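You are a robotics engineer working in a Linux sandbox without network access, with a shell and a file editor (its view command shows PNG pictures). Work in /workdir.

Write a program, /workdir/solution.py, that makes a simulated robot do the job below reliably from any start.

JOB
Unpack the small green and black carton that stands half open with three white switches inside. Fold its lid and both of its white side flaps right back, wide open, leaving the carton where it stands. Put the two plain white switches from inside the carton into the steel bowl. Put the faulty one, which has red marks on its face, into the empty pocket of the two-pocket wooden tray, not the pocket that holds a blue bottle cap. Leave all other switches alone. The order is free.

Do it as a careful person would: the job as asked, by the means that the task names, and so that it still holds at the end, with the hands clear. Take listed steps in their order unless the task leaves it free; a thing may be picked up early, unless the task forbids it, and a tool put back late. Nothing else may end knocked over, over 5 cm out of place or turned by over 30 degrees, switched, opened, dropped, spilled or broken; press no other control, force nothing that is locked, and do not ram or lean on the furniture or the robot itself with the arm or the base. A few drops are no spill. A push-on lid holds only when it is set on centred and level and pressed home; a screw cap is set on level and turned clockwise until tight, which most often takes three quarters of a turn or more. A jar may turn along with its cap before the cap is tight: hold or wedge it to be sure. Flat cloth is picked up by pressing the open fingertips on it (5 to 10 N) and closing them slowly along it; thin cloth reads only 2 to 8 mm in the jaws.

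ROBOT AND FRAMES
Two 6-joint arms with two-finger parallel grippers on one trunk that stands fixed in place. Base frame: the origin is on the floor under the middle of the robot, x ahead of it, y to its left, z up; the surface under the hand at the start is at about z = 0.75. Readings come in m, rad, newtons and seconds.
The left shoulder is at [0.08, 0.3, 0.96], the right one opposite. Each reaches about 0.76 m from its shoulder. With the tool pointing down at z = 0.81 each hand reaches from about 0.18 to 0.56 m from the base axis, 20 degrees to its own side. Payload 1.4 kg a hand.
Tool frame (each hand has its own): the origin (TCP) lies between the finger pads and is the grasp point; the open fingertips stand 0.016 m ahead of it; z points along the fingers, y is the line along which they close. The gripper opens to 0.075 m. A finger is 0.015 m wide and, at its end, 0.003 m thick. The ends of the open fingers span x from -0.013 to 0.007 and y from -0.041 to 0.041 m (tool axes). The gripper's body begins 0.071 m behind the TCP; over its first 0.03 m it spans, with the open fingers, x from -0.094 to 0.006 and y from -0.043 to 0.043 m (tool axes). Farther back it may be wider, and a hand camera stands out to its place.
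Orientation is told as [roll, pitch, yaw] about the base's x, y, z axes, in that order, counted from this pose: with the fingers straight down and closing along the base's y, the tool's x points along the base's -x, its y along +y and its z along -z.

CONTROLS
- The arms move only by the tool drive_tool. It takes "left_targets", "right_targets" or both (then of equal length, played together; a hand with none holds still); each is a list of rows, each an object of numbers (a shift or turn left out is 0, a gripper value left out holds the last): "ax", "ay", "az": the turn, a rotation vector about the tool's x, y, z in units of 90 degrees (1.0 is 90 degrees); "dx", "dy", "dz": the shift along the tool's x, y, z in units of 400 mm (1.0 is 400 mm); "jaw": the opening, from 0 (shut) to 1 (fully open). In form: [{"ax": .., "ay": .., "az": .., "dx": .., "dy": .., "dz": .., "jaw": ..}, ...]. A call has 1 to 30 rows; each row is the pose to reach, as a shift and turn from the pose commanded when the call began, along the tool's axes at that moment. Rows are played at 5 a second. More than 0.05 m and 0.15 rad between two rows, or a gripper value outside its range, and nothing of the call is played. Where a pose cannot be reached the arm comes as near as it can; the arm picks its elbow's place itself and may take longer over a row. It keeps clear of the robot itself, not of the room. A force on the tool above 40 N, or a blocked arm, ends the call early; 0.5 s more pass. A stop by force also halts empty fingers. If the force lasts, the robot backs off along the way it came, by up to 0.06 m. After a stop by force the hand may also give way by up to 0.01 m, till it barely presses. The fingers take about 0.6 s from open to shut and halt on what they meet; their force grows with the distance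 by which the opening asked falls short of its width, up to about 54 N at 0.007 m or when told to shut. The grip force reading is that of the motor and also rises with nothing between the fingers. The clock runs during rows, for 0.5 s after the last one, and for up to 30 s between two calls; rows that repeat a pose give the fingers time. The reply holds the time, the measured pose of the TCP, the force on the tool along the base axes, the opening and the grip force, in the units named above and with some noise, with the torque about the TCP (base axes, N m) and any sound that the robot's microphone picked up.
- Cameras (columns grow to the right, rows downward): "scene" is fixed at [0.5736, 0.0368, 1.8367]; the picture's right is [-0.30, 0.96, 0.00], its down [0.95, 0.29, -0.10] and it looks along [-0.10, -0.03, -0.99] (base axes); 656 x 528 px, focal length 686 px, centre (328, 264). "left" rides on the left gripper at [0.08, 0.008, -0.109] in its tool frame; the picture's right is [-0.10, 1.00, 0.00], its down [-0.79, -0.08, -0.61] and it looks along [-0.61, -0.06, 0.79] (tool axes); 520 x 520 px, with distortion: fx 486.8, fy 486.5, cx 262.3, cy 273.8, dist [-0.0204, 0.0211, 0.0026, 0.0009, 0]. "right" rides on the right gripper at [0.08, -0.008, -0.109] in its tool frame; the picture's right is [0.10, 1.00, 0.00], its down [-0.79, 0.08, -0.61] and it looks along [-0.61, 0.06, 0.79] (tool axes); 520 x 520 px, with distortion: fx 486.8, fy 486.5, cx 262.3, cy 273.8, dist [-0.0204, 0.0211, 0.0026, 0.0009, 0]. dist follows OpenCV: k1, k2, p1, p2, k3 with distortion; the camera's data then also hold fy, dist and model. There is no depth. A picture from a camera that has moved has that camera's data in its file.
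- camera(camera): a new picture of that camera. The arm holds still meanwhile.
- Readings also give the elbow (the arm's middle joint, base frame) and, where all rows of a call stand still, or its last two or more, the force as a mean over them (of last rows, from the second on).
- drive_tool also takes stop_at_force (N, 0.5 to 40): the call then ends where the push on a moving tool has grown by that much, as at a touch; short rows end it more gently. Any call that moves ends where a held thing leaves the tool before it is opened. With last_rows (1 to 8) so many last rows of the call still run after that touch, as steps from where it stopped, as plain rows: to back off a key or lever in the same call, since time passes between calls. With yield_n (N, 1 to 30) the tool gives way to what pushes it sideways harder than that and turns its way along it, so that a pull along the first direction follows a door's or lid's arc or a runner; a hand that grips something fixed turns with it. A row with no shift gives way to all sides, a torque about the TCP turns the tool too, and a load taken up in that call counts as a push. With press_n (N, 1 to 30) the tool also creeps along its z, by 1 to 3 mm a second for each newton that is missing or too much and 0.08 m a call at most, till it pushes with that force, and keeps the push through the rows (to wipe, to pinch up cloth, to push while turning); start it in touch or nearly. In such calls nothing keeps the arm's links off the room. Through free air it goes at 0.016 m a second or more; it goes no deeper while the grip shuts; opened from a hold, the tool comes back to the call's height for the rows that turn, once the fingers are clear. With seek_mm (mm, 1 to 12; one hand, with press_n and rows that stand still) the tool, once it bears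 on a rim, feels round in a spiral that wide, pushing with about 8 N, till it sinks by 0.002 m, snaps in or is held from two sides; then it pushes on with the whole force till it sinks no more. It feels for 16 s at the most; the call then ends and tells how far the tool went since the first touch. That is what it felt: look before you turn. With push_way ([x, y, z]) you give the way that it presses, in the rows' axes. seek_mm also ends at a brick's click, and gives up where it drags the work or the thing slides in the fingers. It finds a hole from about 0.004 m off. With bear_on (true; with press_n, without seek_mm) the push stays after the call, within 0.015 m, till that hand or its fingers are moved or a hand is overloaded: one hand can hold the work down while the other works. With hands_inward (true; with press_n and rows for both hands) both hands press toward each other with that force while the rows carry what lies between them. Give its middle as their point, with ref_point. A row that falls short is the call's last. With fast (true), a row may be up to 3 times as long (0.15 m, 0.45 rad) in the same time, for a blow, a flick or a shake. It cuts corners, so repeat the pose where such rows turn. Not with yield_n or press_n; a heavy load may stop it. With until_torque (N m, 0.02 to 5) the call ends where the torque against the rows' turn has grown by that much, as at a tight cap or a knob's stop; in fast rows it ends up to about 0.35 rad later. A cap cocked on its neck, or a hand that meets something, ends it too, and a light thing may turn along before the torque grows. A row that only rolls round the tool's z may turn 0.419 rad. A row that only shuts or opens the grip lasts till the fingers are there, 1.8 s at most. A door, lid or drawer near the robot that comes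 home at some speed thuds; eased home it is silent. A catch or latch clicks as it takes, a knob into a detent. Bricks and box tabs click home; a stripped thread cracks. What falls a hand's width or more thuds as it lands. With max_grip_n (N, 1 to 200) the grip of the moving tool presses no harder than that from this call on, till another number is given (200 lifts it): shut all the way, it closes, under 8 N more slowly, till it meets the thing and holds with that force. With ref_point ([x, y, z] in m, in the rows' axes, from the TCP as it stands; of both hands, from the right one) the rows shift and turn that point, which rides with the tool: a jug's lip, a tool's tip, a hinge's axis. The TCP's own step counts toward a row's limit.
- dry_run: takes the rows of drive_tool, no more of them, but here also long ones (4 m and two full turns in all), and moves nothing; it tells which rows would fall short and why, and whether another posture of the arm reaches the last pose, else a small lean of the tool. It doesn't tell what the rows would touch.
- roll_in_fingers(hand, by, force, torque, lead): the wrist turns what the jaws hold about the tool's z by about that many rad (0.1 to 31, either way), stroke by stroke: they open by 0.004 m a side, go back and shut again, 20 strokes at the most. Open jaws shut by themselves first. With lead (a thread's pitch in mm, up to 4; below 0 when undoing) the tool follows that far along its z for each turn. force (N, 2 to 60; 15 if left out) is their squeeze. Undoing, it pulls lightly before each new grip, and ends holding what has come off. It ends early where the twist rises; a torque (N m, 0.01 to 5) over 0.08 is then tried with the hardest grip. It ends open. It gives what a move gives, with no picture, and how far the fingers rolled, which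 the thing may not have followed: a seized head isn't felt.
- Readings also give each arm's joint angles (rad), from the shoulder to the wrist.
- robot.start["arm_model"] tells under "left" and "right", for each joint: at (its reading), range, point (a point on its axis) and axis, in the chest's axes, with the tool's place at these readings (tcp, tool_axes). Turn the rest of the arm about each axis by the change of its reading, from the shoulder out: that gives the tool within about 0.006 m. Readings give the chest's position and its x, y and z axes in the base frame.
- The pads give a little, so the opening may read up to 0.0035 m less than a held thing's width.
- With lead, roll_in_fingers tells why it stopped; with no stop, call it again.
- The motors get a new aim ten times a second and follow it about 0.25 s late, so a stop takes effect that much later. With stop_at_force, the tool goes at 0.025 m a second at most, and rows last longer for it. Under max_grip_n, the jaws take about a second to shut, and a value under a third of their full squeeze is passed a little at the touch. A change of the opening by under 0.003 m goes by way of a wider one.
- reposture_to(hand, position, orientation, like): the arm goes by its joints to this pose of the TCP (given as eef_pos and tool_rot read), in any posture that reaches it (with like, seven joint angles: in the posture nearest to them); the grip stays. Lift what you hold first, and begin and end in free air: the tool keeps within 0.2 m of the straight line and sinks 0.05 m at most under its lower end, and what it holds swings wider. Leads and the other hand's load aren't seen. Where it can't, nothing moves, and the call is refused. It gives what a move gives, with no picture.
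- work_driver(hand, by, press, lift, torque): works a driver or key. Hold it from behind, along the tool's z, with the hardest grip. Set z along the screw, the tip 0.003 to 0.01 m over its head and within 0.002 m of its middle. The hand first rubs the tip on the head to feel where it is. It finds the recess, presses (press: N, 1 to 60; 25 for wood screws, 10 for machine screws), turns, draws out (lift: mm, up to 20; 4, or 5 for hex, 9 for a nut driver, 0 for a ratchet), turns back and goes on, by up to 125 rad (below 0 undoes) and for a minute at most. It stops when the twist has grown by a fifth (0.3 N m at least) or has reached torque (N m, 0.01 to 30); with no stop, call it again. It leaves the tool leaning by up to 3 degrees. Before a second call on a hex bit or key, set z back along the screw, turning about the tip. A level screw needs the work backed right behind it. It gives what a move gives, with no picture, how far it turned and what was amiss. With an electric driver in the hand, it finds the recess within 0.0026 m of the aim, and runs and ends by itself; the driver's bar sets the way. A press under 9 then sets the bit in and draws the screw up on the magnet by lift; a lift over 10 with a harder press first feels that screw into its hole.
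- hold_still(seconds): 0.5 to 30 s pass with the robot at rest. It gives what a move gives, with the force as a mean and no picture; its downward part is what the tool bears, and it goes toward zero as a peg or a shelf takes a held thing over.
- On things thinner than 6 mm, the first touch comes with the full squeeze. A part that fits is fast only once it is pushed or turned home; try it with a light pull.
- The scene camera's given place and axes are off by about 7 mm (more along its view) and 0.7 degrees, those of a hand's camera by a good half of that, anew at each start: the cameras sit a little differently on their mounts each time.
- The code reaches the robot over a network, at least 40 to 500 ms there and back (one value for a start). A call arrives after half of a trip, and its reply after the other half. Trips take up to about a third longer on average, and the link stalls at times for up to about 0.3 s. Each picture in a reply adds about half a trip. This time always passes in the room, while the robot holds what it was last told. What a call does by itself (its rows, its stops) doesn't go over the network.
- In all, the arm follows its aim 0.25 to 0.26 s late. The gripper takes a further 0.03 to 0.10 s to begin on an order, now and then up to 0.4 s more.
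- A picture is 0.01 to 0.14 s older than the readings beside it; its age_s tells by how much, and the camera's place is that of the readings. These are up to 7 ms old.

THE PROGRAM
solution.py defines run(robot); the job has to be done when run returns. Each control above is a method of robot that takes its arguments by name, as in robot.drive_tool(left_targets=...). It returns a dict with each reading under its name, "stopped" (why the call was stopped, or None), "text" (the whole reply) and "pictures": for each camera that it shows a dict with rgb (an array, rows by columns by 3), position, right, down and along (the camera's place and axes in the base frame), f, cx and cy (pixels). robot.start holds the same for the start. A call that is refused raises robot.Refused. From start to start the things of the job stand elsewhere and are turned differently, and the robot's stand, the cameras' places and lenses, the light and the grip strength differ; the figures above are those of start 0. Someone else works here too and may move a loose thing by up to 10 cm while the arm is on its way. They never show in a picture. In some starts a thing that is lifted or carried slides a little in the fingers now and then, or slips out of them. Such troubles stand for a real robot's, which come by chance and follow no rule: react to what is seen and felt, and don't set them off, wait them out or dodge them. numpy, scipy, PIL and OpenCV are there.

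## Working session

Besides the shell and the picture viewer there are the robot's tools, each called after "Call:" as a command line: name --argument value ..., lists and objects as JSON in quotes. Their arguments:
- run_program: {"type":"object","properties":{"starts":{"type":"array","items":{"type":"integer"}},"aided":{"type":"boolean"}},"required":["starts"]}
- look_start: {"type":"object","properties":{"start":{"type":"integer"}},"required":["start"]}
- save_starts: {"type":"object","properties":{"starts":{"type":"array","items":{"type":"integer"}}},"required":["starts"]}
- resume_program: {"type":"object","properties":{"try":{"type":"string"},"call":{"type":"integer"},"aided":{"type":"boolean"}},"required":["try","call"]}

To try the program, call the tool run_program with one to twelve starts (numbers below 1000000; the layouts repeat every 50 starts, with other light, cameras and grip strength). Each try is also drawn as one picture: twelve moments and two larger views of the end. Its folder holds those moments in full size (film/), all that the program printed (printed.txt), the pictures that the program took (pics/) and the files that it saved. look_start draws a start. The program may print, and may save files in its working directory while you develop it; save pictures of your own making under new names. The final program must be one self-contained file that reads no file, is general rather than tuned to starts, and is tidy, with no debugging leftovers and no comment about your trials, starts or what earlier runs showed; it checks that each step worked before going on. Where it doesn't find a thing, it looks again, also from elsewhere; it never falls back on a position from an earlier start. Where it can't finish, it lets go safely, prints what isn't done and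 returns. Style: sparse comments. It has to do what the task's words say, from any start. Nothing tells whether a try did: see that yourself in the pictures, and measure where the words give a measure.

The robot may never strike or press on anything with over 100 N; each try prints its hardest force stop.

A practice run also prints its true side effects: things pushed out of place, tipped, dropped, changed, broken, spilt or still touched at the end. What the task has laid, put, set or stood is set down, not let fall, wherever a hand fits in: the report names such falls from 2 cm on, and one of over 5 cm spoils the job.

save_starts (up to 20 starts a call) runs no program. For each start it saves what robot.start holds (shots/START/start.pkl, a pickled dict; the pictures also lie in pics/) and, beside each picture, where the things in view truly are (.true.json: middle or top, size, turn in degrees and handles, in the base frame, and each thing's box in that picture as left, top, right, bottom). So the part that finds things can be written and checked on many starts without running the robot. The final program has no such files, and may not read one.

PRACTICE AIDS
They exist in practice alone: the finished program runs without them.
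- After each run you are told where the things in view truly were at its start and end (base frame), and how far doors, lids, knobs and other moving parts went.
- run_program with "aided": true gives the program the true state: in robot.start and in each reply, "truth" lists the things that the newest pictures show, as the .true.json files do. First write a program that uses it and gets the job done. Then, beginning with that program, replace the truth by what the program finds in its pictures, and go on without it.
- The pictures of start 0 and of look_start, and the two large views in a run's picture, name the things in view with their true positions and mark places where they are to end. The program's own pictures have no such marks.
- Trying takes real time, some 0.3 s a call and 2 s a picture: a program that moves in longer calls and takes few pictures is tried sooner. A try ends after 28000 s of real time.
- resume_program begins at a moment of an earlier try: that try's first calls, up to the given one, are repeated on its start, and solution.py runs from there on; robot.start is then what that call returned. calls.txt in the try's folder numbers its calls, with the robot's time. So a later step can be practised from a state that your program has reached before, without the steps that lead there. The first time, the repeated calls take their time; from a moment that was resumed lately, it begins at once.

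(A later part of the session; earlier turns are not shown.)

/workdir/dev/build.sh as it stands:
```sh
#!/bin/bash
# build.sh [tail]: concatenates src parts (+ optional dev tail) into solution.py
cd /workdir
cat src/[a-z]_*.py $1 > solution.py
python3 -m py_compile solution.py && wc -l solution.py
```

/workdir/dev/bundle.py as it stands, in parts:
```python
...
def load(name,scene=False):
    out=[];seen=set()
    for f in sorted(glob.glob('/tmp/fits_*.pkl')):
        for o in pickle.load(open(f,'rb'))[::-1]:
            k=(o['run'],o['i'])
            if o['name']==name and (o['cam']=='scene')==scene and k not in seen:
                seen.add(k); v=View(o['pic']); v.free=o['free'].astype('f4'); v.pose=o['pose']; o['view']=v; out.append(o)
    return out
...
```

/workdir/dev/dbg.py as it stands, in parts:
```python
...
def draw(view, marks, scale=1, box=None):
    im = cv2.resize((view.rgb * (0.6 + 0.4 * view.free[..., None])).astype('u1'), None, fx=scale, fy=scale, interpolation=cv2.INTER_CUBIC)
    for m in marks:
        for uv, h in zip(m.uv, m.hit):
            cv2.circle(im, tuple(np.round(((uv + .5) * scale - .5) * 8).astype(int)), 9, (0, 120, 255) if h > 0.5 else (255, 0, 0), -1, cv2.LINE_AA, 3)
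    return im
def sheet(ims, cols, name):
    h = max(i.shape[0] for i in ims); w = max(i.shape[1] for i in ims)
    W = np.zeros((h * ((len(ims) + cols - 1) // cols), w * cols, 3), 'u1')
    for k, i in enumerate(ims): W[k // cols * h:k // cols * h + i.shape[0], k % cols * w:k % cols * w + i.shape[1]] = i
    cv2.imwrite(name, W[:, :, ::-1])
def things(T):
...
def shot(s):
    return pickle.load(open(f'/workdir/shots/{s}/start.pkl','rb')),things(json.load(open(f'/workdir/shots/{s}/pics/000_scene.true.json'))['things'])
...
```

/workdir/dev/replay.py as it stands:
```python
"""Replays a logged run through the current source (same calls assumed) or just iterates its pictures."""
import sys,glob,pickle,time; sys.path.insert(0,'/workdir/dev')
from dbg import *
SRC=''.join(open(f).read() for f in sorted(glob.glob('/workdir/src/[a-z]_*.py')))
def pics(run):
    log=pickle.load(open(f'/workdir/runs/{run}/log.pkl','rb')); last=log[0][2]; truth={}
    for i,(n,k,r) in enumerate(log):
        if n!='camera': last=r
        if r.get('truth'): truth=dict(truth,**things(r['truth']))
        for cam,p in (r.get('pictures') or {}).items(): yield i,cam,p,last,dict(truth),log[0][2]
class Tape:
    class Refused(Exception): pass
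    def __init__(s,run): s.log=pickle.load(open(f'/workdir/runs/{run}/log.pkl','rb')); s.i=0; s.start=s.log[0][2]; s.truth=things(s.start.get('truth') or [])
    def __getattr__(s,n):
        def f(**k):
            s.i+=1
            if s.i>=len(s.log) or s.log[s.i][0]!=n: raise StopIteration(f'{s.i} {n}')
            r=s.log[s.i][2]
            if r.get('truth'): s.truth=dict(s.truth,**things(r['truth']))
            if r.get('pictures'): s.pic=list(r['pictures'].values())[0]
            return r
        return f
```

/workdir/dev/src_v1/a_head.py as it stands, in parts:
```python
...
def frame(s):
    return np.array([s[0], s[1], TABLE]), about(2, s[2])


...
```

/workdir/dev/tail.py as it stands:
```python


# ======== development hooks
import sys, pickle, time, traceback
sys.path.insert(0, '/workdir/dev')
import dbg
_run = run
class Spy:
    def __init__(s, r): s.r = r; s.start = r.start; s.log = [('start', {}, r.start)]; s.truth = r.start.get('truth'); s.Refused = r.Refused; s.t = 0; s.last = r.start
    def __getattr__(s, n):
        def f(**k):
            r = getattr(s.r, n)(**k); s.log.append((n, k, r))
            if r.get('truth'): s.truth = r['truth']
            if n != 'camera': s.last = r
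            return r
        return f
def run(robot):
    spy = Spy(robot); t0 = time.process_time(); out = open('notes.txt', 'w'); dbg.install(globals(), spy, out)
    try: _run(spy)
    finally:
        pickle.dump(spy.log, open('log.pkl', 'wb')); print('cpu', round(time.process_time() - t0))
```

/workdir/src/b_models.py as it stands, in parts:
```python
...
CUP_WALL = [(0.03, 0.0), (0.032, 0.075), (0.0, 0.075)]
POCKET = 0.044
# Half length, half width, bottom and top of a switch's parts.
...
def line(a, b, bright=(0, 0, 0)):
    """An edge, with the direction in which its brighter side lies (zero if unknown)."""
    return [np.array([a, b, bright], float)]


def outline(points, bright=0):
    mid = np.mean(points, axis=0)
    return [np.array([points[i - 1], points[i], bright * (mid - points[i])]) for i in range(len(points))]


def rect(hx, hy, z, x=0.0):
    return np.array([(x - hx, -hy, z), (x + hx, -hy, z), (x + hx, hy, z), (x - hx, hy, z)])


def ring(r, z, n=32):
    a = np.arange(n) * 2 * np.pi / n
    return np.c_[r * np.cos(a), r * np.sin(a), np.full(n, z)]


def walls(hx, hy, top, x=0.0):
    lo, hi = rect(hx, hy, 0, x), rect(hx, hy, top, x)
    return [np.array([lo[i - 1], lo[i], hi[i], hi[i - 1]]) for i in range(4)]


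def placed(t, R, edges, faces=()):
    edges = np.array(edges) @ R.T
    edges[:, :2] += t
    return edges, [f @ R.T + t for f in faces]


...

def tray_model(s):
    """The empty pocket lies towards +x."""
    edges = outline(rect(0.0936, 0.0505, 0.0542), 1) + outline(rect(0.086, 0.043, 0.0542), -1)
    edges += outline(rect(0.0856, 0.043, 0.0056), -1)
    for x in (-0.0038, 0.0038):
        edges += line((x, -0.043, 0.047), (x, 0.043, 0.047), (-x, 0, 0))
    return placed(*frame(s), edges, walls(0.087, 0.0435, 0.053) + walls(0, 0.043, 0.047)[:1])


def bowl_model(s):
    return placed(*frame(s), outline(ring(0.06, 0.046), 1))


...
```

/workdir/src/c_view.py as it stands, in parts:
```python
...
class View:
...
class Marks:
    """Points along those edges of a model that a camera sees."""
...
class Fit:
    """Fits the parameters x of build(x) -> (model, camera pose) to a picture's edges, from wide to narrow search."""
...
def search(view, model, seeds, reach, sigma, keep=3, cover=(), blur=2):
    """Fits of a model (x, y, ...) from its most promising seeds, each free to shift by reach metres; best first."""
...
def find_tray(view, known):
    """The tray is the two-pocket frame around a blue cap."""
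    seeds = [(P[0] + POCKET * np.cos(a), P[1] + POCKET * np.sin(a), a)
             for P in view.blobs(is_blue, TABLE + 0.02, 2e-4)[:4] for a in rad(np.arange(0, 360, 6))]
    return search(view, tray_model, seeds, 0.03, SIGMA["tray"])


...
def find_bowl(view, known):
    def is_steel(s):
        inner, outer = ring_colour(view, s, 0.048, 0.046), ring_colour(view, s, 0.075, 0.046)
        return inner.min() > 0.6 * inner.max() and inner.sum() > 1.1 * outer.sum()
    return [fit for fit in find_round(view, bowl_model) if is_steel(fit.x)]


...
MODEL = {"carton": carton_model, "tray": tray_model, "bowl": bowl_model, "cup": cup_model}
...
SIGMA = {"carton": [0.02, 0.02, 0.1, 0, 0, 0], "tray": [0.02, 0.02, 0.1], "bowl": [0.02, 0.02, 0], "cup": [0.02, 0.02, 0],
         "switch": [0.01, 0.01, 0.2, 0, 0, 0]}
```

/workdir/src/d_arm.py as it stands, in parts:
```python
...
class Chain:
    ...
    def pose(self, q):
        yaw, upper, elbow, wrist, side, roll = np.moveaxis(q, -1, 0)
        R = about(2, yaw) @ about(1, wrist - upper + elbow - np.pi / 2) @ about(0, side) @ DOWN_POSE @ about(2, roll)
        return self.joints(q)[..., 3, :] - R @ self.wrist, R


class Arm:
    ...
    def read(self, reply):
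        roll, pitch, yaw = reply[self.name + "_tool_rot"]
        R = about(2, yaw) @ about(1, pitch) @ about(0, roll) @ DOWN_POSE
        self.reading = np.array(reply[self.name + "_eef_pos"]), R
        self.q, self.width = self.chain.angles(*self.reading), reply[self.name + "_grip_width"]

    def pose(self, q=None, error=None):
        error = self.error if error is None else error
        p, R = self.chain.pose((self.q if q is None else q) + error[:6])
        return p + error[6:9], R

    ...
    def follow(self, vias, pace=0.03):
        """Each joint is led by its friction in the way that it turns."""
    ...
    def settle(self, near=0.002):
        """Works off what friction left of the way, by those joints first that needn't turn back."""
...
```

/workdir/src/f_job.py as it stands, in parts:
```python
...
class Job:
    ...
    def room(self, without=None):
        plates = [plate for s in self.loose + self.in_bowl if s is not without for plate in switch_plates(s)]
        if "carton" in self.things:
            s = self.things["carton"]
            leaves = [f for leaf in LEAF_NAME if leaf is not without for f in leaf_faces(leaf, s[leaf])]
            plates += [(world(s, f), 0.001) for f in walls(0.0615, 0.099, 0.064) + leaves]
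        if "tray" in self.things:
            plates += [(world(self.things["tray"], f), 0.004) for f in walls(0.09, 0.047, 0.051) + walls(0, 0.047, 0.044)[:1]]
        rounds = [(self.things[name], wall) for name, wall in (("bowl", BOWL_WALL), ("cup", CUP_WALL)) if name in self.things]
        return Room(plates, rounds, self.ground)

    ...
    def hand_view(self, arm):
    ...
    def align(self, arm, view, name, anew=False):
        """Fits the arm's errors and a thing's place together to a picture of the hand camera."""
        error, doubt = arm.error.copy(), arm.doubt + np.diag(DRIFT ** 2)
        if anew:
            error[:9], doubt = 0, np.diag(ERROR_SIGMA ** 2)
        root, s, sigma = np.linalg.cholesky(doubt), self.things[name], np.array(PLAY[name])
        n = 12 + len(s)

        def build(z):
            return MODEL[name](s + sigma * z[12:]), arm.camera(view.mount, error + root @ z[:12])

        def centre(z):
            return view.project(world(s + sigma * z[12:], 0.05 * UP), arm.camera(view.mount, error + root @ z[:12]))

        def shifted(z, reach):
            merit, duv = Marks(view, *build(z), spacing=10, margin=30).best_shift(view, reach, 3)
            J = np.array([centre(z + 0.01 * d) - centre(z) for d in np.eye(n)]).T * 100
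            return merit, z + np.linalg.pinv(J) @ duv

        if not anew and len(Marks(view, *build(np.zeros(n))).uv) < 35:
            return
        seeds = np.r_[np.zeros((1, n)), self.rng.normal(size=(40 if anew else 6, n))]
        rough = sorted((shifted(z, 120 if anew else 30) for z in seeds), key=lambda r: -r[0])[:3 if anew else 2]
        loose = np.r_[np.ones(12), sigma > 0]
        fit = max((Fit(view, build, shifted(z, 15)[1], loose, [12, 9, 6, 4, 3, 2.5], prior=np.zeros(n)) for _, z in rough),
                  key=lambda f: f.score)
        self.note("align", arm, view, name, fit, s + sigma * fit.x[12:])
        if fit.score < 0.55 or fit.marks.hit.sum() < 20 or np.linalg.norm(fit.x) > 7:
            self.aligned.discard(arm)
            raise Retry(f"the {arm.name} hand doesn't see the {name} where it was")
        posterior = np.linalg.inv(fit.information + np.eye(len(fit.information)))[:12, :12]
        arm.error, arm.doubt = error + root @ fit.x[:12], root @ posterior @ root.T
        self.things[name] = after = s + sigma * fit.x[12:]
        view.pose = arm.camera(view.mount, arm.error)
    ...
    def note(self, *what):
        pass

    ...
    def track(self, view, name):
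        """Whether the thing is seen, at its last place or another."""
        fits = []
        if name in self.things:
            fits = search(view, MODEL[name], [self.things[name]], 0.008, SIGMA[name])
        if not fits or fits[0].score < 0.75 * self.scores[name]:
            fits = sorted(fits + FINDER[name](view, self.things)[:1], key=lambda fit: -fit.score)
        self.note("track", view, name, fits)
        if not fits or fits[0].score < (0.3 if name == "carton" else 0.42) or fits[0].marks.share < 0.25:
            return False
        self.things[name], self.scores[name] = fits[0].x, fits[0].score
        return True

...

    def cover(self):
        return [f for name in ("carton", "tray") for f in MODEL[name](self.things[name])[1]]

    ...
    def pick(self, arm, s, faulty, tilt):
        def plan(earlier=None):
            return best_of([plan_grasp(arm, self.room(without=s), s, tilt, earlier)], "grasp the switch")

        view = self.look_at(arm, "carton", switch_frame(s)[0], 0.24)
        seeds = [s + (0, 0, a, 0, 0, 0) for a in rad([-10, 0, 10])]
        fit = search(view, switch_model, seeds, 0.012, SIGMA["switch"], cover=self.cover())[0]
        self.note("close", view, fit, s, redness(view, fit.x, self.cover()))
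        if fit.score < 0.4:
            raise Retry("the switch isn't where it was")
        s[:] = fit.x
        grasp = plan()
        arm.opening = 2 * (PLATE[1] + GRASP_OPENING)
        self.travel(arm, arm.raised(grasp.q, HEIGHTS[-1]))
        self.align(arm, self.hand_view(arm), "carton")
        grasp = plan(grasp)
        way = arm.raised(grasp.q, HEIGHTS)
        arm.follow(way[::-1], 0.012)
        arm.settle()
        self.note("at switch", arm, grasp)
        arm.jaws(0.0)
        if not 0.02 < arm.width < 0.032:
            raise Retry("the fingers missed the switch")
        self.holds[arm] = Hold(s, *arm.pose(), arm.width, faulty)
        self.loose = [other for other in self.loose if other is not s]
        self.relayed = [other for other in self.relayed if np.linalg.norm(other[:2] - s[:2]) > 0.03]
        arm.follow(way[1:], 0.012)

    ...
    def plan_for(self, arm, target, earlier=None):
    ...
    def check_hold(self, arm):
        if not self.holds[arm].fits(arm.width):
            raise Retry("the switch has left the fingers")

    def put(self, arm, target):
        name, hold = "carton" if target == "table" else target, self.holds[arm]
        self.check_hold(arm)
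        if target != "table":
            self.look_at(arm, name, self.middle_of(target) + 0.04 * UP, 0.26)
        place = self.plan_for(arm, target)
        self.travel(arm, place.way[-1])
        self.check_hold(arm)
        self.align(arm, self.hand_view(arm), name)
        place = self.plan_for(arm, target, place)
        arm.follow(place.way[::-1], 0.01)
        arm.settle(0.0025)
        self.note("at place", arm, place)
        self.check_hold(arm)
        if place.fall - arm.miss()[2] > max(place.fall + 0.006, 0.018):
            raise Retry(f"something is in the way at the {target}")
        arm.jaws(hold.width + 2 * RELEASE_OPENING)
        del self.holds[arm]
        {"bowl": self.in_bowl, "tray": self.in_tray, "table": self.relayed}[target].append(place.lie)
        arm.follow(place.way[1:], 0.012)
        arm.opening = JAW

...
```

```bash
cd /workdir; cat > dev/t7.py <<'E'
import sys; sys.path.insert(0,'dev')
from replay import *
exec(SRC)
def variant(floor,bottom,faces,sign):
    def m(s):
        edges = outline(rect(0.0936, 0.0505, 0.0542), sign) + outline(rect(0.086, 0.043, 0.0542), -1)
        if floor: edges += outline(rect(0.0856, 0.043, 0.0056), -1)
        if bottom: edges += outline(rect(0.093, 0.05, 0.0), 1)
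        for x in (-0.0038, 0.0038): edges += line((x, -0.043, 0.047), (x, 0.043, 0.047), (-x, 0, 0))
        F=walls(0.087, 0.0435, 0.053) + walls(0, 0.043, 0.047)[:1]
        if faces: F=walls(0.09,0.047,0.054)+ walls(0, 0.043, 0.047)[:1]
        return placed(*frame(s), edges,F)
    return m
for args in ((1,0,0,1),(1,0,1,1),(0,0,1,1),(1,1,1,1),(0,1,1,1),(0,0,1,0)):
    m=variant(*args); sc=[];er=[]
    for s in range(0,50,2):
        d,T=shot(s); v=View(d['pictures']['scene']); t=T['tray'].copy(); t[2]=0
        f=search(v,m,[t],.02,SIGMA['tray'])[0]; sc.append(f.score); er.append(f.x[2])
    print(args,np.round(np.percentile(sc,[0,10,50,100]),2),np.degrees(np.std(er)).round(2))
E
python3 dev/t7.py
```

```text
(1, 0, 0, 1) [0.36 0.4  0.49 0.74] 0.49
(1, 0, 1, 1) [0.37 0.41 0.55 0.81] 0.45
(0, 0, 1, 1) [0.36 0.45 0.56 0.79] 0.46
(1, 1, 1, 1) [0.42 0.43 0.56 0.82] 0.43
(0, 1, 1, 1) [0.44 0.5  0.61 0.8 ] 0.43
(0, 0, 1, 0) [0.42 0.5  0.57 0.79] 0.55
```

```bash
cd /workdir; cat >> dev/t7.py <<'E'
m=variant(0,1,1,1); R=[]
for s in range(0,50,2):
    d,T=shot(s); v=View(d['pictures']['scene']); t=T['tray'].copy(); t[2]=0
    f=search(v,m,[t],.02,SIGMA['tray'])[0]; R.append((f.score,v,f,s))
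R.sort(key=lambda r:r[0]); ims=[]
for sc,v,f,s in R[:2]+R[-1:]:
    c=f.marks.uv.mean(0); im=draw(v,[f.marks],4); x,y=(c*4).astype(int); im=np.pad(im,((300,300),(300,300),(0,0)))[y:y+600,x:x+600]; ims.append(im); print(s,sc)
sheet(ims,3,'/tmp/v.png')
E
sed -i 's/^for args in .*/for args in ():/' dev/t7.py; python3 dev/t7.py
```

```text
30 0.44337
36 0.47096172
0 0.79846615
```

View /tmp/v.png

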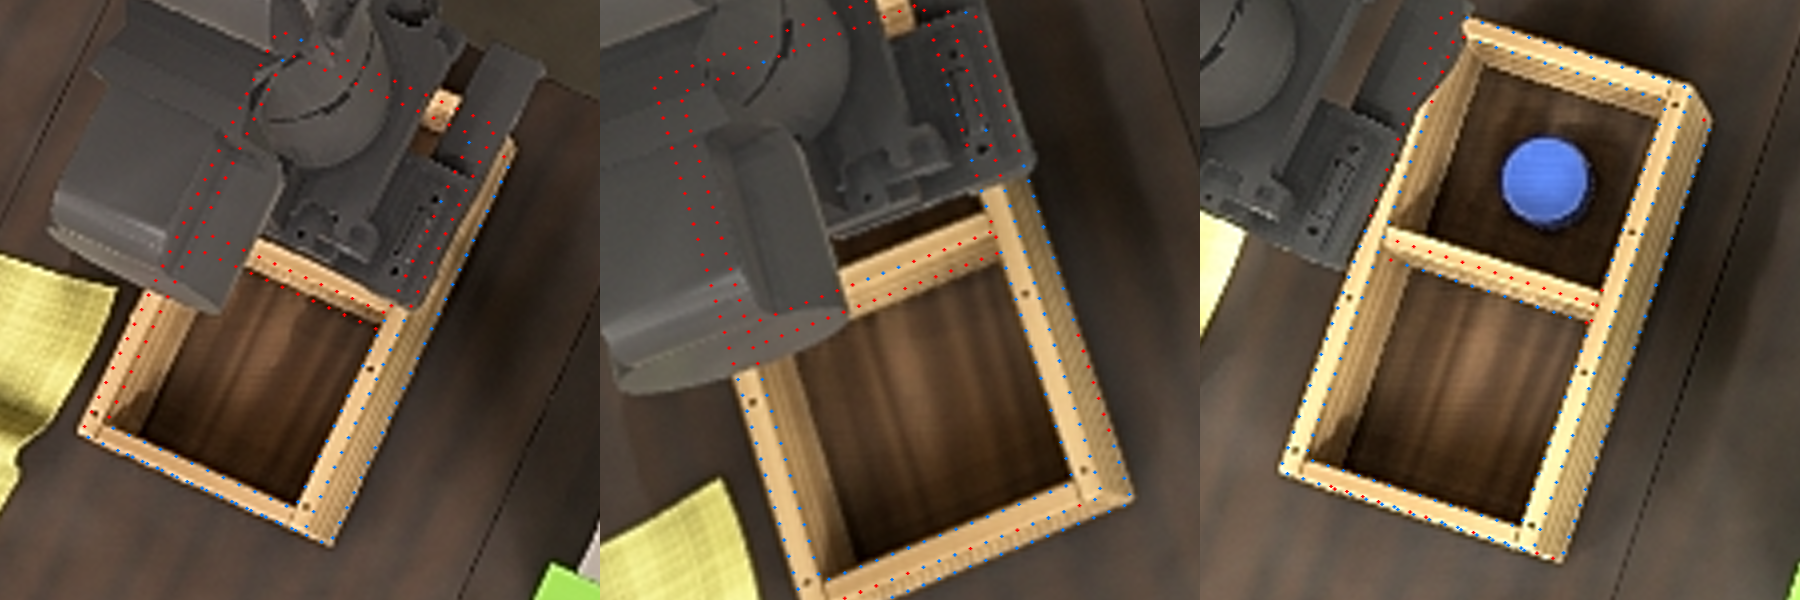

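```bash
cd /workdir; cat > dev/t7.py <<'E'
import sys; sys.path.insert(0,'dev')
from replay import *
exec(SRC)
def variant(floor,bottom,dz,dx):
    def m(s):
        edges = outline(rect(0.0936, 0.0505, 0.0542), 1) + outline(rect(0.086, 0.043, 0.0542), -1)
        if floor: edges += outline(rect(0.0856, 0.043, 0.0056), -1)
        if bottom: edges += outline(rect(0.093, 0.05, 0.0), 1)
        for x in (-0.0038, 0.0038): edges += line((x+dx, -0.043, dz), (x+dx, 0.043, dz), (-x, 0, 0))
        F=walls(0.09,0.047,0.054)+ walls(0, 0.043, dz)[:1]
        return placed(*frame(s), edges,F)
    return m
V=[]
for run in sorted(glob.glob('runs/01[235]_*')):
    P=[(p,T) for i,cam,p,last,T,st in pics(run[5:]) if cam=='scene']
    t=P[1][1]['tray'].copy(); t[2]=0; V.append((View(P[1][0]),t))
for args in ((1,0,.047,0),(1,1,.047,0),(0,1,.047,0),(1,1,.054,0),(0,1,.054,0),(1,1,.054,-.002),(1,1,.047,-.002),(1,1,.047,-.004),(1,1,.054,.002)):
    m=variant(*args); F=[search(v,m,[t],.02,SIGMA['tray'])[0] for v,t in V]
    n=len(m(V[0][1])[0]); print(args,np.round(np.percentile([f.score for f in F],[0,10,50,100]),2),'per edge',np.round([np.mean(np.concatenate([f.marks.hit[f.marks.which==k] for f in F])) for k in range(n)],1))
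E
python3 dev/t7.py 2>&1 | grep -v -i warn
```

```text
(1, 0, 0.047, 0) [0.45 0.57 0.75 0.88] per edge [0.9 0.9 0.4 0.7 0.9 1.  0.5 0.8 0.8 0.9 0.6 0.3 0.2 0.5]
(1, 1, 0.047, 0) [0.48 0.51 0.71 0.87] per edge [0.7 0.8 0.4 0.8 0.8 0.9 0.6 0.9 0.5 0.9 0.5 0.4 0.9 0.1 0.6 0.6 0.2 0.5]
(0, 1, 0.047, 0) [0.52 0.56 0.75 0.91] per edge [0.6 0.7 0.5 0.9 0.7 0.8 0.8 0.9 0.9 0.1 0.9 0.8 0.3 0.5]
(1, 1, 0.054, 0) [0.53 0.56 0.73 0.88] per edge [0.9 0.8 0.5 0.8 0.9 0.9 0.6 0.9 0.7 0.9 0.5 0.3 0.8 0.2 0.4 0.6 0.  0.4]
(0, 1, 0.054, 0) [0.52 0.58 0.7  0.91] per edge [0.7 0.7 0.5 0.9 0.8 0.8 0.7 0.9 0.8 0.1 0.9 0.8 0.  0.4]
(1, 1, 0.054, -0.002) [0.57 0.6  0.76 0.87] per edge [0.9 0.9 0.4 0.8 1.  0.9 0.4 0.9 0.9 0.9 0.5 0.4 0.9 0.2 0.2 0.6 0.6 0.5]
(1, 1, 0.047, -0.002) [0.5  0.58 0.74 0.96] per edge [0.8 0.8 0.5 0.8 0.9 0.9 0.5 0.9 0.7 0.9 0.4 0.3 0.8 0.2 0.5 0.6 0.6 0.9]
(1, 1, 0.047, -0.004) [0.57 0.61 0.76 0.89] per edge [0.7 0.8 0.6 0.8 0.7 0.9 0.6 0.9 0.9 0.9 0.8 0.3 0.5 0.1 0.2 0.6 0.9 0.6]
(1, 1, 0.054, 0.002) [0.47 0.53 0.69 0.85] per edge [0.7 0.9 0.5 0.8 0.9 0.9 0.6 0.9 0.6 0.9 0.6 0.3 0.9 0.1 0.5 0.6 0.  0.2]
```

```bash
cd /workdir; cat > dev/t7b.py <<'E'
exec(open('dev/t7.py').read().split('for args')[0])
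import json
print([t for t in json.load(open('shots/0/pics/000_scene.true.json'))['things'] if 'tray' in t['name'] or 'cap' in t['name']])
def m(s):
    edges = outline(rect(s[7], s[8], 0.0542), 1) + outline(rect(s[9], s[10], 0.0542), -1)+outline(rect(s[9], s[10], 0.0056), -1)
    edges += line((s[3], -0.043, s[5]), (s[3], 0.043, s[5]), (1, 0, 0))+line((s[4], -0.043, s[5]), (s[4], 0.043, s[5]), (-1, 0, 0))
    edges += line((s[3], -0.043, .0056), (s[3], 0.043, .0056), (1, 0, 0))+line((s[4], -0.043, .0056), (s[4], 0.043, .0056), (-1, 0, 0))
    return placed(*frame(s), edges,walls(0.09,0.047,0.054)+ walls(0, 0.043, s[5],(s[3]+s[4])/2)[:1])
for v,t in V:
    t0=search(v,variant(1,1,.05,-.003),[t],.02,SIGMA['tray'])[0].x
    f=Fit(v,lambda x:(m(x),v.pose),np.r_[t0,-.007,.001,.05,0,.0936,.0505,.086,.043],[.01,.01,.1,.003,.003,.005,0,.002,.002,.002,.002],[3,3,2.5,2,2],spacing=3)
    print(round(f.score,2),(f.x[3:]*1e3).round(1),(v.pose[0][:2]-t[:2]).round(2))
E
python3 dev/t7b.py 2>&1 | grep -v -i warn
```

```text
[{'name': 'divided wooden tray near part', 'top': [0.514, -0.245, 0.755], 'size': [0.083, 0.083], 'yaw': -180.0}, {'name': 'blue bottle cap', 'centre': [0.422, -0.245, 0.763], 'size': [0.035, 0.034, 0.016], 'yaw': -180.0, 'tilt': 0, 'foot_top_z': [0.755, 0.771], 'box': [172, 184, 195, 207]}, {'name': 'divided wooden tray', 'centre': [0.47, -0.245, 0.777], 'size': [0.19, 0.103, 0.055], 'yaw': -180.0, 'tilt': 0, 'foot_top_z': [0.75, 0.805], 'box': [116, 154, 224, 290]}]
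0.93 [-8.1  0.1 50.3  0.  94.3 51.  86.2 43.3] [0.1  0.28]
0.92 [-7.6  0.  52.2  0.  92.4 50.2 85.3 42.8] [-0.26  0.51]
0.96 [-8.1  0.  51.9  0.  94.9 51.2 87.3 43. ] [-0.33  0.27]
0.97 [-7.8  0.6 50.4  0.  94.8 51.5 86.9 43.2] [-0.27  0.13]
0.85 [-8.7  0.  50.4  0.  95.9 51.9 88.  43.8] [0.21 0.46]
0.97 [-7.7  0.4 50.6  0.  94.1 50.8 86.5 42.9] [-0.28  0.15]
0.9 [-8.6 -0.4 50.8  0.  96.  51.7 87.4 43.7] [0.16 0.38]
0.92 [-8.5 -0.  51.1  0.  96.2 51.7 87.3 43.9] [0.13 0.19]
0.85 [-8.3 -0.  50.9  0.  93.9 50.8 85.5 42.9] [0.11 0.14]
0.98 [-7.7  0.1 51.3  0.  94.4 51.4 87.1 43.1] [-0.25  0.06]
0.96 [-7.8  0.3 51.3  0.  93.5 50.6 85.9 42.7] [-0.29  0.19]
0.9 [-8.4  0.3 50.9  0.  94.8 51.3 86.8 43.2] [0.25 0.54]
0.85 [-8.9  0.2 50.9  0.  95.4 51.7 87.2 43.3] [0.22 0.13]
```

```bash
cd /workdir; python3 - <<'E'
import re
def sub(f,a,b,n=1):
    s=open(f).read(); assert s.count(a)>=1,(f,a); open(f,'w').write(s.replace(a,b) if n==0 else s.replace(a,b,n))
f='src/b_models.py'
s=open(f).read(); i=s.index('def tray_model'); j=s.index('def bowl_model')
s=s[:i]+'''def tray_walls(lower=0.0):
    return walls(0.0906, 0.0472, 0.0542 - lower) + walls(0, 0.0472, 0.051 - lower, -0.004)[:1]


def tray_model(s):
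    """The empty pocket lies towards +x."""
    edges = outline(rect(0.0945, 0.0512, 0.0542), 1)
    for rim, divider in ((0.0542, 0.051), (0.0056, 0.0056)):
        edges += outline(rect(0.0866, 0.0432, rim), -1) + outline(rect(0.004, 0.0432, divider, -0.004), 1)[::2]
    return placed(*frame(s), edges, tray_walls())


'''+s[j:]
s=s.replace('outline(ring(0.06, 0.046), 1))','outline(ring(0.06, 0.046)))').replace('POCKET = 0.044','POCKET = 0.0435')
open(f,'w').write(s)
sub('src/f_job.py','''for f in walls(0.09, 0.047, 0.051) + walls(0, 0.047, 0.044)[:1]]''','''for f in tray_walls(0.003)]''')
E
cat > dev/t8.py <<'E'
import sys; sys.path.insert(0,'dev')
from replay import *
exec(SRC)
for name,sign in (('bowl',0),('bowl',1)):
  def bowl_model(s): return placed(*frame(s), outline(ring(0.06, 0.046),sign))
  o=[]
  for s in range(50):
    d,T=shot(s); v=View(d['pictures']['scene']); F=find_bowl(v,{}); 
    o.append((s,round(float(F[0].score),2),int(np.linalg.norm(F[0].x[:2]-T['bowl'][:2])*1e3)) if F else (s,0,999))
  print(sign,[x for x in o if x[1]<.6 or x[2]>25],np.median([x[1] for x in o]))
for run in sorted(glob.glob('runs/01[235]_*')):
    P=[(p,T) for i,cam,p,last,T,st in pics(run[5:]) if cam=='scene']
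    f=find_tray(View(P[1][0]),{})[0]; print(round(f.score,2),np.degrees(f.x[2]).round(1),end='; ')
E
python3 dev/t8.py
```

```text
0 [(2, 0.89, 29), (42, 0.78, 27), (43, 0.59, 17)] 0.88
1 [(2, 0.56, 26), (4, 0.57, 2), (21, 0.51, 21), (22, 0.5, 14), (30, 0.59, 14), (35, 0.52, 11), (42, 0.7, 27), (47, 0.5, 1)] 0.875
0.92 -0.4; 0.69 0.3; 0.96 360.9; 0.97 360.4; 0.79 -0.2; 0.98 0.7; 0.85 -0.2; 0.84 0.4; 0.8 -0.7; 0.98 0.4; 0.89 0.7; 0.9 358.6; 0.8 -0.9; 
```

```bash
cd /workdir; cat > dev/ed.py <<'E'
def sub(f,a,b,n=1):
    f='/workdir/src/'+f; s=open(f).read(); assert s.count(a)>=1,(f,a); open(f,'w').write(s.replace(a,b) if n==0 else s.replace(a,b,n))
def between(f,a,b,new):
    f='/workdir/src/'+f; s=open(f).read(); i=s.index(a); j=s.index(b,i+1) if b else len(s); open(f,'w').write(s[:i]+new+s[j:])
E
python3 - <<'E'
import sys; sys.path.insert(0,'dev')
from ed import *
sub('f_job.py','''        n = 12 + len(s)
''','''        n, cover = 12 + len(s), self.cover(name)
''')
sub('f_job.py','spacing=10, margin=30).best','spacing=10, margin=30, cover=cover).best')
sub('f_job.py','len(Marks(view, *build(np.zeros(n))).uv) < 35','len(Marks(view, *build(np.zeros(n)), cover=cover).uv) < 35')
sub('f_job.py','''[12, 9, 6, 4, 3, 2.5], prior=np.zeros(n)) for _, z in rough),
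                  key=lambda f: f.score)''','''[12, 9, 6, 4, 3, 2.5], np.zeros(n), cover=cover)
                   for _, z in rough), key=lambda f: f.score)''')
sub('f_job.py','[self.things[name]], 0.008, SIGMA[name])','[self.things[name]], 0.008, SIGMA[name], cover=self.cover(name))')
sub('f_job.py','''    def cover(self):
        return [f for name in ("carton", "tray") for f in MODEL[name](self.things[name])[1]]''','''    def cover(self, but=None):
        return [f for name, s in self.things.items() if name != but for f in MODEL[name](s)[1]]''')
sub('f_job.py','arm.follow(way[::-1], 0.012)','arm.follow(way[::-4], 0.012)')
sub('f_job.py','arm.follow(way[1:], 0.012)','arm.follow(way[4::4], 0.012)')
between('f_job.py','''        self.check_hold(arm)
        self.align(arm, self.hand_view(arm), name)''','''        self.note("at place"''','''        for top, bottom in ((16, 8), (8, 0)):
            self.check_hold(arm)
            self.align(arm, self.hand_view(arm), name)
            place = self.plan_for(arm, target, place)
            arm.follow(place.way[bottom:top:4][::-1], 0.01)
        arm.settle(0.0025)
        self.align(arm, self.hand_view(arm), name)
''')
sub('f_job.py','arm.follow(place.way[1:], 0.012)','arm.follow(place.way[4::4], 0.012)')
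E
dev/build.sh dev/tail.py
```

```text
1270 solution.py
```

Call:
run_program --starts '[108,202,204,205,207,209,210,211,212,213]' --aided true

```text
start 108: the program ran to its end; ended at 336 s after 122 calls; force stops 0; side effects: ready switch is still touched; picture: runs/016_start108/film.png
truly, at the start (base frame, m): small pale green carton lid middle [0.683, -0.02, 0.885], turned to 86.1 degrees (shut 0.0, open 170.0); small pale green carton left flap middle [0.634, 0.065, 0.842], turned to 64.9 degrees (shut 0.0, open 175.0); small pale green carton right flap middle [0.634, -0.105, 0.842], turned to 64.9 degrees (shut 0.0, open 175.0); red-crossed returned switch middle [0.627, -0.02, 0.76], turned 180.0 degrees; divided wooden tray near part top [0.631, -0.28, 0.755], turned -180.0 degrees; piano switch middle [0.627, 0.03, 0.76], turned 180.0 degrees; steel bowl middle [0.779, 0.209, 0.773], turned 59.0 degrees; piano switch middle [0.627, -0.07, 0.76], turned 180.0 degrees; plastic cup middle [0.507, 0.21, 0.788], turned -180.0 degrees; blue bottle cap middle [0.539, -0.28, 0.763], turned -180.0 degrees; divided wooden tray middle [0.587, -0.28, 0.777], turned -180.0 degrees; kitchen scale middle [0.567, 0.44, 0.759], turned 180.0 degrees; yellow duster middle [0.625, -0.454, 0.757], its own corners [[0.731, -0.378, 0.751], [0.51, -0.36, 0.753], [0.519, -0.536, 0.751], [0.703, -0.554, 0.751]], 67% lying open; piano switch rocker middle [0.627, -0.07, 0.771], turned to 0.0 degrees (shut 0.0, open 10.0); piano switch rocker middle [0.627, 0.03, 0.771], turned to 0.0 degrees (shut 0.0, open 10.0); small pale green carton middle [0.627, -0.02, 0.782], turned -90.0 degrees
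truly, at the end (base frame, m): small pale green carton lid middle [0.758, -0.021, 0.829], turned to 170.0 degrees (shut 0.0, open 170.0); small pale green carton left flap middle [0.635, 0.111, 0.816], turned to 174.5 degrees (shut 0.0, open 175.0); small pale green carton right flap middle [0.634, -0.151, 0.816], turned to 175.0 degrees (shut 0.0, open 175.0); red-crossed returned switch middle [0.63, -0.276, 0.763], turned 179.0 degrees; divided wooden tray near part top [0.631, -0.28, 0.755], turned 180.0 degrees; piano switch middle [0.765, 0.192, 0.832], turned 175.0 degrees; steel bowl middle [0.776, 0.208, 0.773], turned 57.0 degrees; piano switch middle [0.627, -0.07, 0.76], turned 180.0 degrees; piano switch rocker middle [0.762, 0.194, 0.841], turned to 0.0 degrees (shut 0.0, open 10.0); plastic cup middle [0.507, 0.21, 0.788], turned -180.0 degrees; small pale green carton middle [0.628, -0.02, 0.782], turned -90.0 degrees; piano switch rocker middle [0.627, -0.07, 0.771], turned to 0.0 degrees (shut 0.0, open 10.0); kitchen scale middle [0.567, 0.44, 0.759], turned 180.0 degrees; stubby screwdriver middle [0.72, 0.51, 0.766], turned -110.0 degrees; blue bottle cap middle [0.539, -0.28, 0.763], turned 180.0 degrees; driver battery middle [0.902, -0.16, 0.778], turned -164.0 degrees
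truly, parts that move: small pale green carton lid turns from 0 (shut) to 170 (open) degrees: 86.1 at the start, 86.1 to 170 on the way, 170 at the end; small pale green carton left flap turns from 0 (shut) to 175 (open) degrees: 64.9 at the start, 64.9 to 174.5 on the way, 174.5 at the end; small pale green carton right flap turns from 0 (shut) to 175 (open) degrees: 64.9 at the start, 64.9 to 175 on the way, 175 at the end; piano switch rocker turns from 0 (shut) to 10 (open) degrees: 0 at the start, 0 to 0 on the way, 0 at the end; piano switch rocker turns from 0 (shut) to 10 (open) degrees: 0 at the start, 0 to 0 on the way, 0 at the end; piano switch rocker turns from 0 (shut) to 10 (open) degrees: 0 at the start, 0 to 0 on the way, 0 at the end; piano switch rocker turns from 0 (shut) to 10 (open) degrees: 0 at the start, 0 to 0 on the way, 0 at the end; piano switch rocker turns from 0 (shut) to 10 (open) degrees: 0 at the start, 0 to 0 on the way, 0 at the end
Looking again: the left hand doesn't see the bowl where it was
Looking again: the left hand doesn't see the bowl where it was
Looking again: the left hand doesn't see the bowl where it was
Looking again: the left hand doesn't see the bowl where it was
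cpu 43

start 202: the program ran to its end; ended at 259 s after 99 calls; force stops 0; side effects: none; picture: runs/016_start202/film.png
truly, at the start (base frame, m): small pale green carton lid middle [0.607, -0.02, 0.885], turned to 86.1 degrees (shut 0.0, open 170.0); small pale green carton left flap middle [0.558, 0.065, 0.842], turned to 64.9 degrees (shut 0.0, open 175.0); small pale green carton right flap middle [0.558, -0.105, 0.842], turned to 64.9 degrees (shut 0.0, open 175.0); red-crossed returned switch middle [0.551, -0.02, 0.76], turned 180.0 degrees; divided wooden tray near part top [0.555, -0.28, 0.755], turned -180.0 degrees; piano switch middle [0.551, 0.03, 0.76], turned 180.0 degrees; steel bowl middle [0.585, 0.181, 0.773], turned -23.0 degrees; piano switch middle [0.551, -0.07, 0.76], turned 180.0 degrees; blue bottle cap middle [0.463, -0.28, 0.763], turned -180.0 degrees; plastic cup middle [0.431, 0.21, 0.788], turned -180.0 degrees; divided wooden tray middle [0.511, -0.28, 0.777], turned -180.0 degrees; kitchen scale middle [0.491, 0.44, 0.759], turned 180.0 degrees; piano switch rocker middle [0.551, -0.07, 0.771], turned to 0.0 degrees (shut 0.0, open 10.0); piano switch rocker middle [0.551, 0.03, 0.771], turned to 0.0 degrees (shut 0.0, open 10.0); yellow duster middle [0.675, -0.454, 0.757], its own corners [[0.781, -0.378, 0.751], [0.56, -0.36, 0.753], [0.569, -0.536, 0.751], [0.753, -0.554, 0.751]], 67% lying open; piano switch rocker middle [0.551, -0.02, 0.771], turned to 0.0 degrees (shut 0.0, open 10.0)
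truly, at the end (base frame, m): small pale green carton lid middle [0.682, -0.02, 0.829], turned to 170.0 degrees (shut 0.0, open 170.0); small pale green carton left flap middle [0.558, 0.111, 0.816], turned to 175.0 degrees (shut 0.0, open 175.0); small pale green carton right flap middle [0.558, -0.151, 0.816], turned to 173.7 degrees (shut 0.0, open 175.0); red-crossed returned switch middle [0.556, -0.279, 0.763], turned -177.0 degrees; divided wooden tray near part top [0.555, -0.28, 0.755], turned -180.0 degrees; piano switch middle [0.598, 0.19, 0.765], turned 114.0 degrees; steel bowl middle [0.584, 0.181, 0.773], turned -23.0 degrees; piano switch middle [0.567, 0.173, 0.767], turned 136.0 degrees; kitchen scale middle [0.491, 0.44, 0.759], turned 180.0 degrees; blue bottle cap middle [0.463, -0.28, 0.763], turned -180.0 degrees; plastic cup middle [0.431, 0.21, 0.788], turned -180.0 degrees; divided wooden tray middle [0.511, -0.28, 0.777], turned -180.0 degrees; piano switch rocker middle [0.556, -0.279, 0.774], turned to 0.0 degrees (shut 0.0, open 10.0); piano switch rocker middle [0.566, 0.172, 0.777], turned to 0.0 degrees (shut 0.0, open 10.0); piano switch rocker middle [0.598, 0.19, 0.776], turned to 0.0 degrees (shut 0.0, open 10.0)
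truly, parts that move: small pale green carton lid turns from 0 (shut) to 170 (open) degrees: 86.1 at the start, 86.1 to 170 on the way, 170 at the end; small pale green carton left flap turns from 0 (shut) to 175 (open) degrees: 64.9 at the start, 64.9 to 175 on the way, 175 at the end; small pale green carton right flap turns from 0 (shut) to 175 (open) degrees: 64.9 at the start, 64.9 to 173.7 on the way, 173.7 at the end; piano switch rocker turns from 0 (shut) to 10 (open) degrees: 0 at the start, 0 to 0 on the way, 0 at the end; piano switch rocker turns from 0 (shut) to 10 (open) degrees: 0 at the start, 0 to 0 on the way, 0 at the end; piano switch rocker turns from 0 (shut) to 10 (open) degrees: 0 at the start, 0 to 0 on the way, 0 at the end; piano switch rocker turns from 0 (shut) to 10 (open) degrees: -0 at the start, -0 to -0 on the way, -0 at the end; piano switch rocker turns from 0 (shut) to 10 (open) degrees: -0 at the start, -0 to -0 on the way, -0 at the end
Done.
cpu 36

start 204: the program ran to its end; ended at 259 s after 111 calls; force stops 0; side effects: none; picture: runs/016_start204/film.png
truly, at the start (base frame, m): small pale green carton lid middle [0.598, -0.02, 0.885], turned to 86.1 degrees (shut 0.0, open 170.0); small pale green carton left flap middle [0.549, 0.065, 0.842], turned to 64.9 degrees (shut 0.0, open 175.0); small pale green carton right flap middle [0.549, -0.105, 0.842], turned to 64.9 degrees (shut 0.0, open 175.0); red-crossed returned switch middle [0.542, -0.02, 0.76], turned 180.0 degrees; divided wooden tray near part top [0.546, -0.28, 0.755], turned -180.0 degrees; piano switch middle [0.542, 0.03, 0.76], turned 180.0 degrees; steel bowl middle [0.656, 0.276, 0.773], turned -14.0 degrees; piano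 switch middle [0.542, -0.07, 0.76], turned 180.0 degrees; blue bottle cap middle [0.454, -0.28, 0.763], turned -180.0 degrees; plastic cup middle [0.422, 0.21, 0.788], turned -180.0 degrees; divided wooden tray middle [0.502, -0.28, 0.777], turned -180.0 degrees; kitchen scale middle [0.482, 0.44, 0.759], turned 180.0 degrees; yellow duster middle [0.575, -0.454, 0.757], its own corners [[0.681, -0.378, 0.751], [0.46, -0.36, 0.753], [0.469, -0.536, 0.751], [0.653, -0.554, 0.751]], 67% lying open; piano switch rocker middle [0.542, -0.07, 0.771], turned to 0.0 degrees (shut 0.0, open 10.0); piano switch rocker middle [0.542, 0.03, 0.771], turned to 0.0 degrees (shut 0.0, open 10.0); piano switch rocker middle [0.542, -0.02, 0.771], turned to 0.0 degrees (shut 0.0, open 10.0)
truly, at the end (base frame, m): small pale green carton lid middle [0.673, -0.02, 0.829], turned to 170.0 degrees (shut 0.0, open 170.0); small pale green carton left flap middle [0.549, 0.111, 0.816], turned to 175.0 degrees (shut 0.0, open 175.0); small pale green carton right flap middle [0.549, -0.151, 0.816], turned to 174.7 degrees (shut 0.0, open 175.0); red-crossed returned switch middle [0.549, -0.281, 0.763], turned -179.0 degrees; divided wooden tray near part top [0.546, -0.28, 0.755], turned -180.0 degrees; piano switch middle [0.652, 0.259, 0.765], turned 176.0 degrees; steel bowl middle [0.656, 0.276, 0.773], turned -14.0 degrees; piano switch middle [0.649, 0.294, 0.767], turned -161.0 degrees; kitchen scale middle [0.482, 0.44, 0.759], turned 180.0 degrees; blue bottle cap middle [0.454, -0.28, 0.763], turned -180.0 degrees; plastic cup middle [0.422, 0.21, 0.788], turned -180.0 degrees; divided wooden tray middle [0.502, -0.28, 0.777], turned -180.0 degrees; piano switch rocker middle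 [0.549, -0.281, 0.774], turned to 0.0 degrees (shut 0.0, open 10.0); yellow duster middle [0.575, -0.454, 0.757], its own corners [[0.681, -0.378, 0.751], [0.46, -0.36, 0.753], [0.469, -0.536, 0.751], [0.653, -0.554, 0.751]], 67% lying open
truly, parts that move: small pale green carton lid turns from 0 (shut) to 170 (open) degrees: 86.1 at the start, 86.1 to 170 on the way, 170 at the end; small pale green carton left flap turns from 0 (shut) to 175 (open) degrees: 64.9 at the start, 64.9 to 175 on the way, 175 at the end; small pale green carton right flap turns from 0 (shut) to 175 (open) degrees: 64.9 at the start, 64.9 to 174.7 on the way, 174.7 at the end; piano switch rocker turns from 0 (shut) to 10 (open) degrees: 0 at the start, 0 to 0 on the way, 0 at the end; piano switch rocker turns from 0 (shut) to 10 (open) degrees: 0 at the start, 0 to 0 on the way, 0 at the end; piano switch rocker turns from 0 (shut) to 10 (open) degrees: 0 at the start, 0 to 0 on the way, 0 at the end; piano switch rocker turns from 0 (shut) to 10 (open) degrees: -0 at the start, -0 to -0 on the way, -0 at the end; piano switch rocker turns from 0 (shut) to 10 (open) degrees: -0 at the start, -0 to -0 on the way, -0 at the end
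Looking again: the fingers missed the switch
Done.
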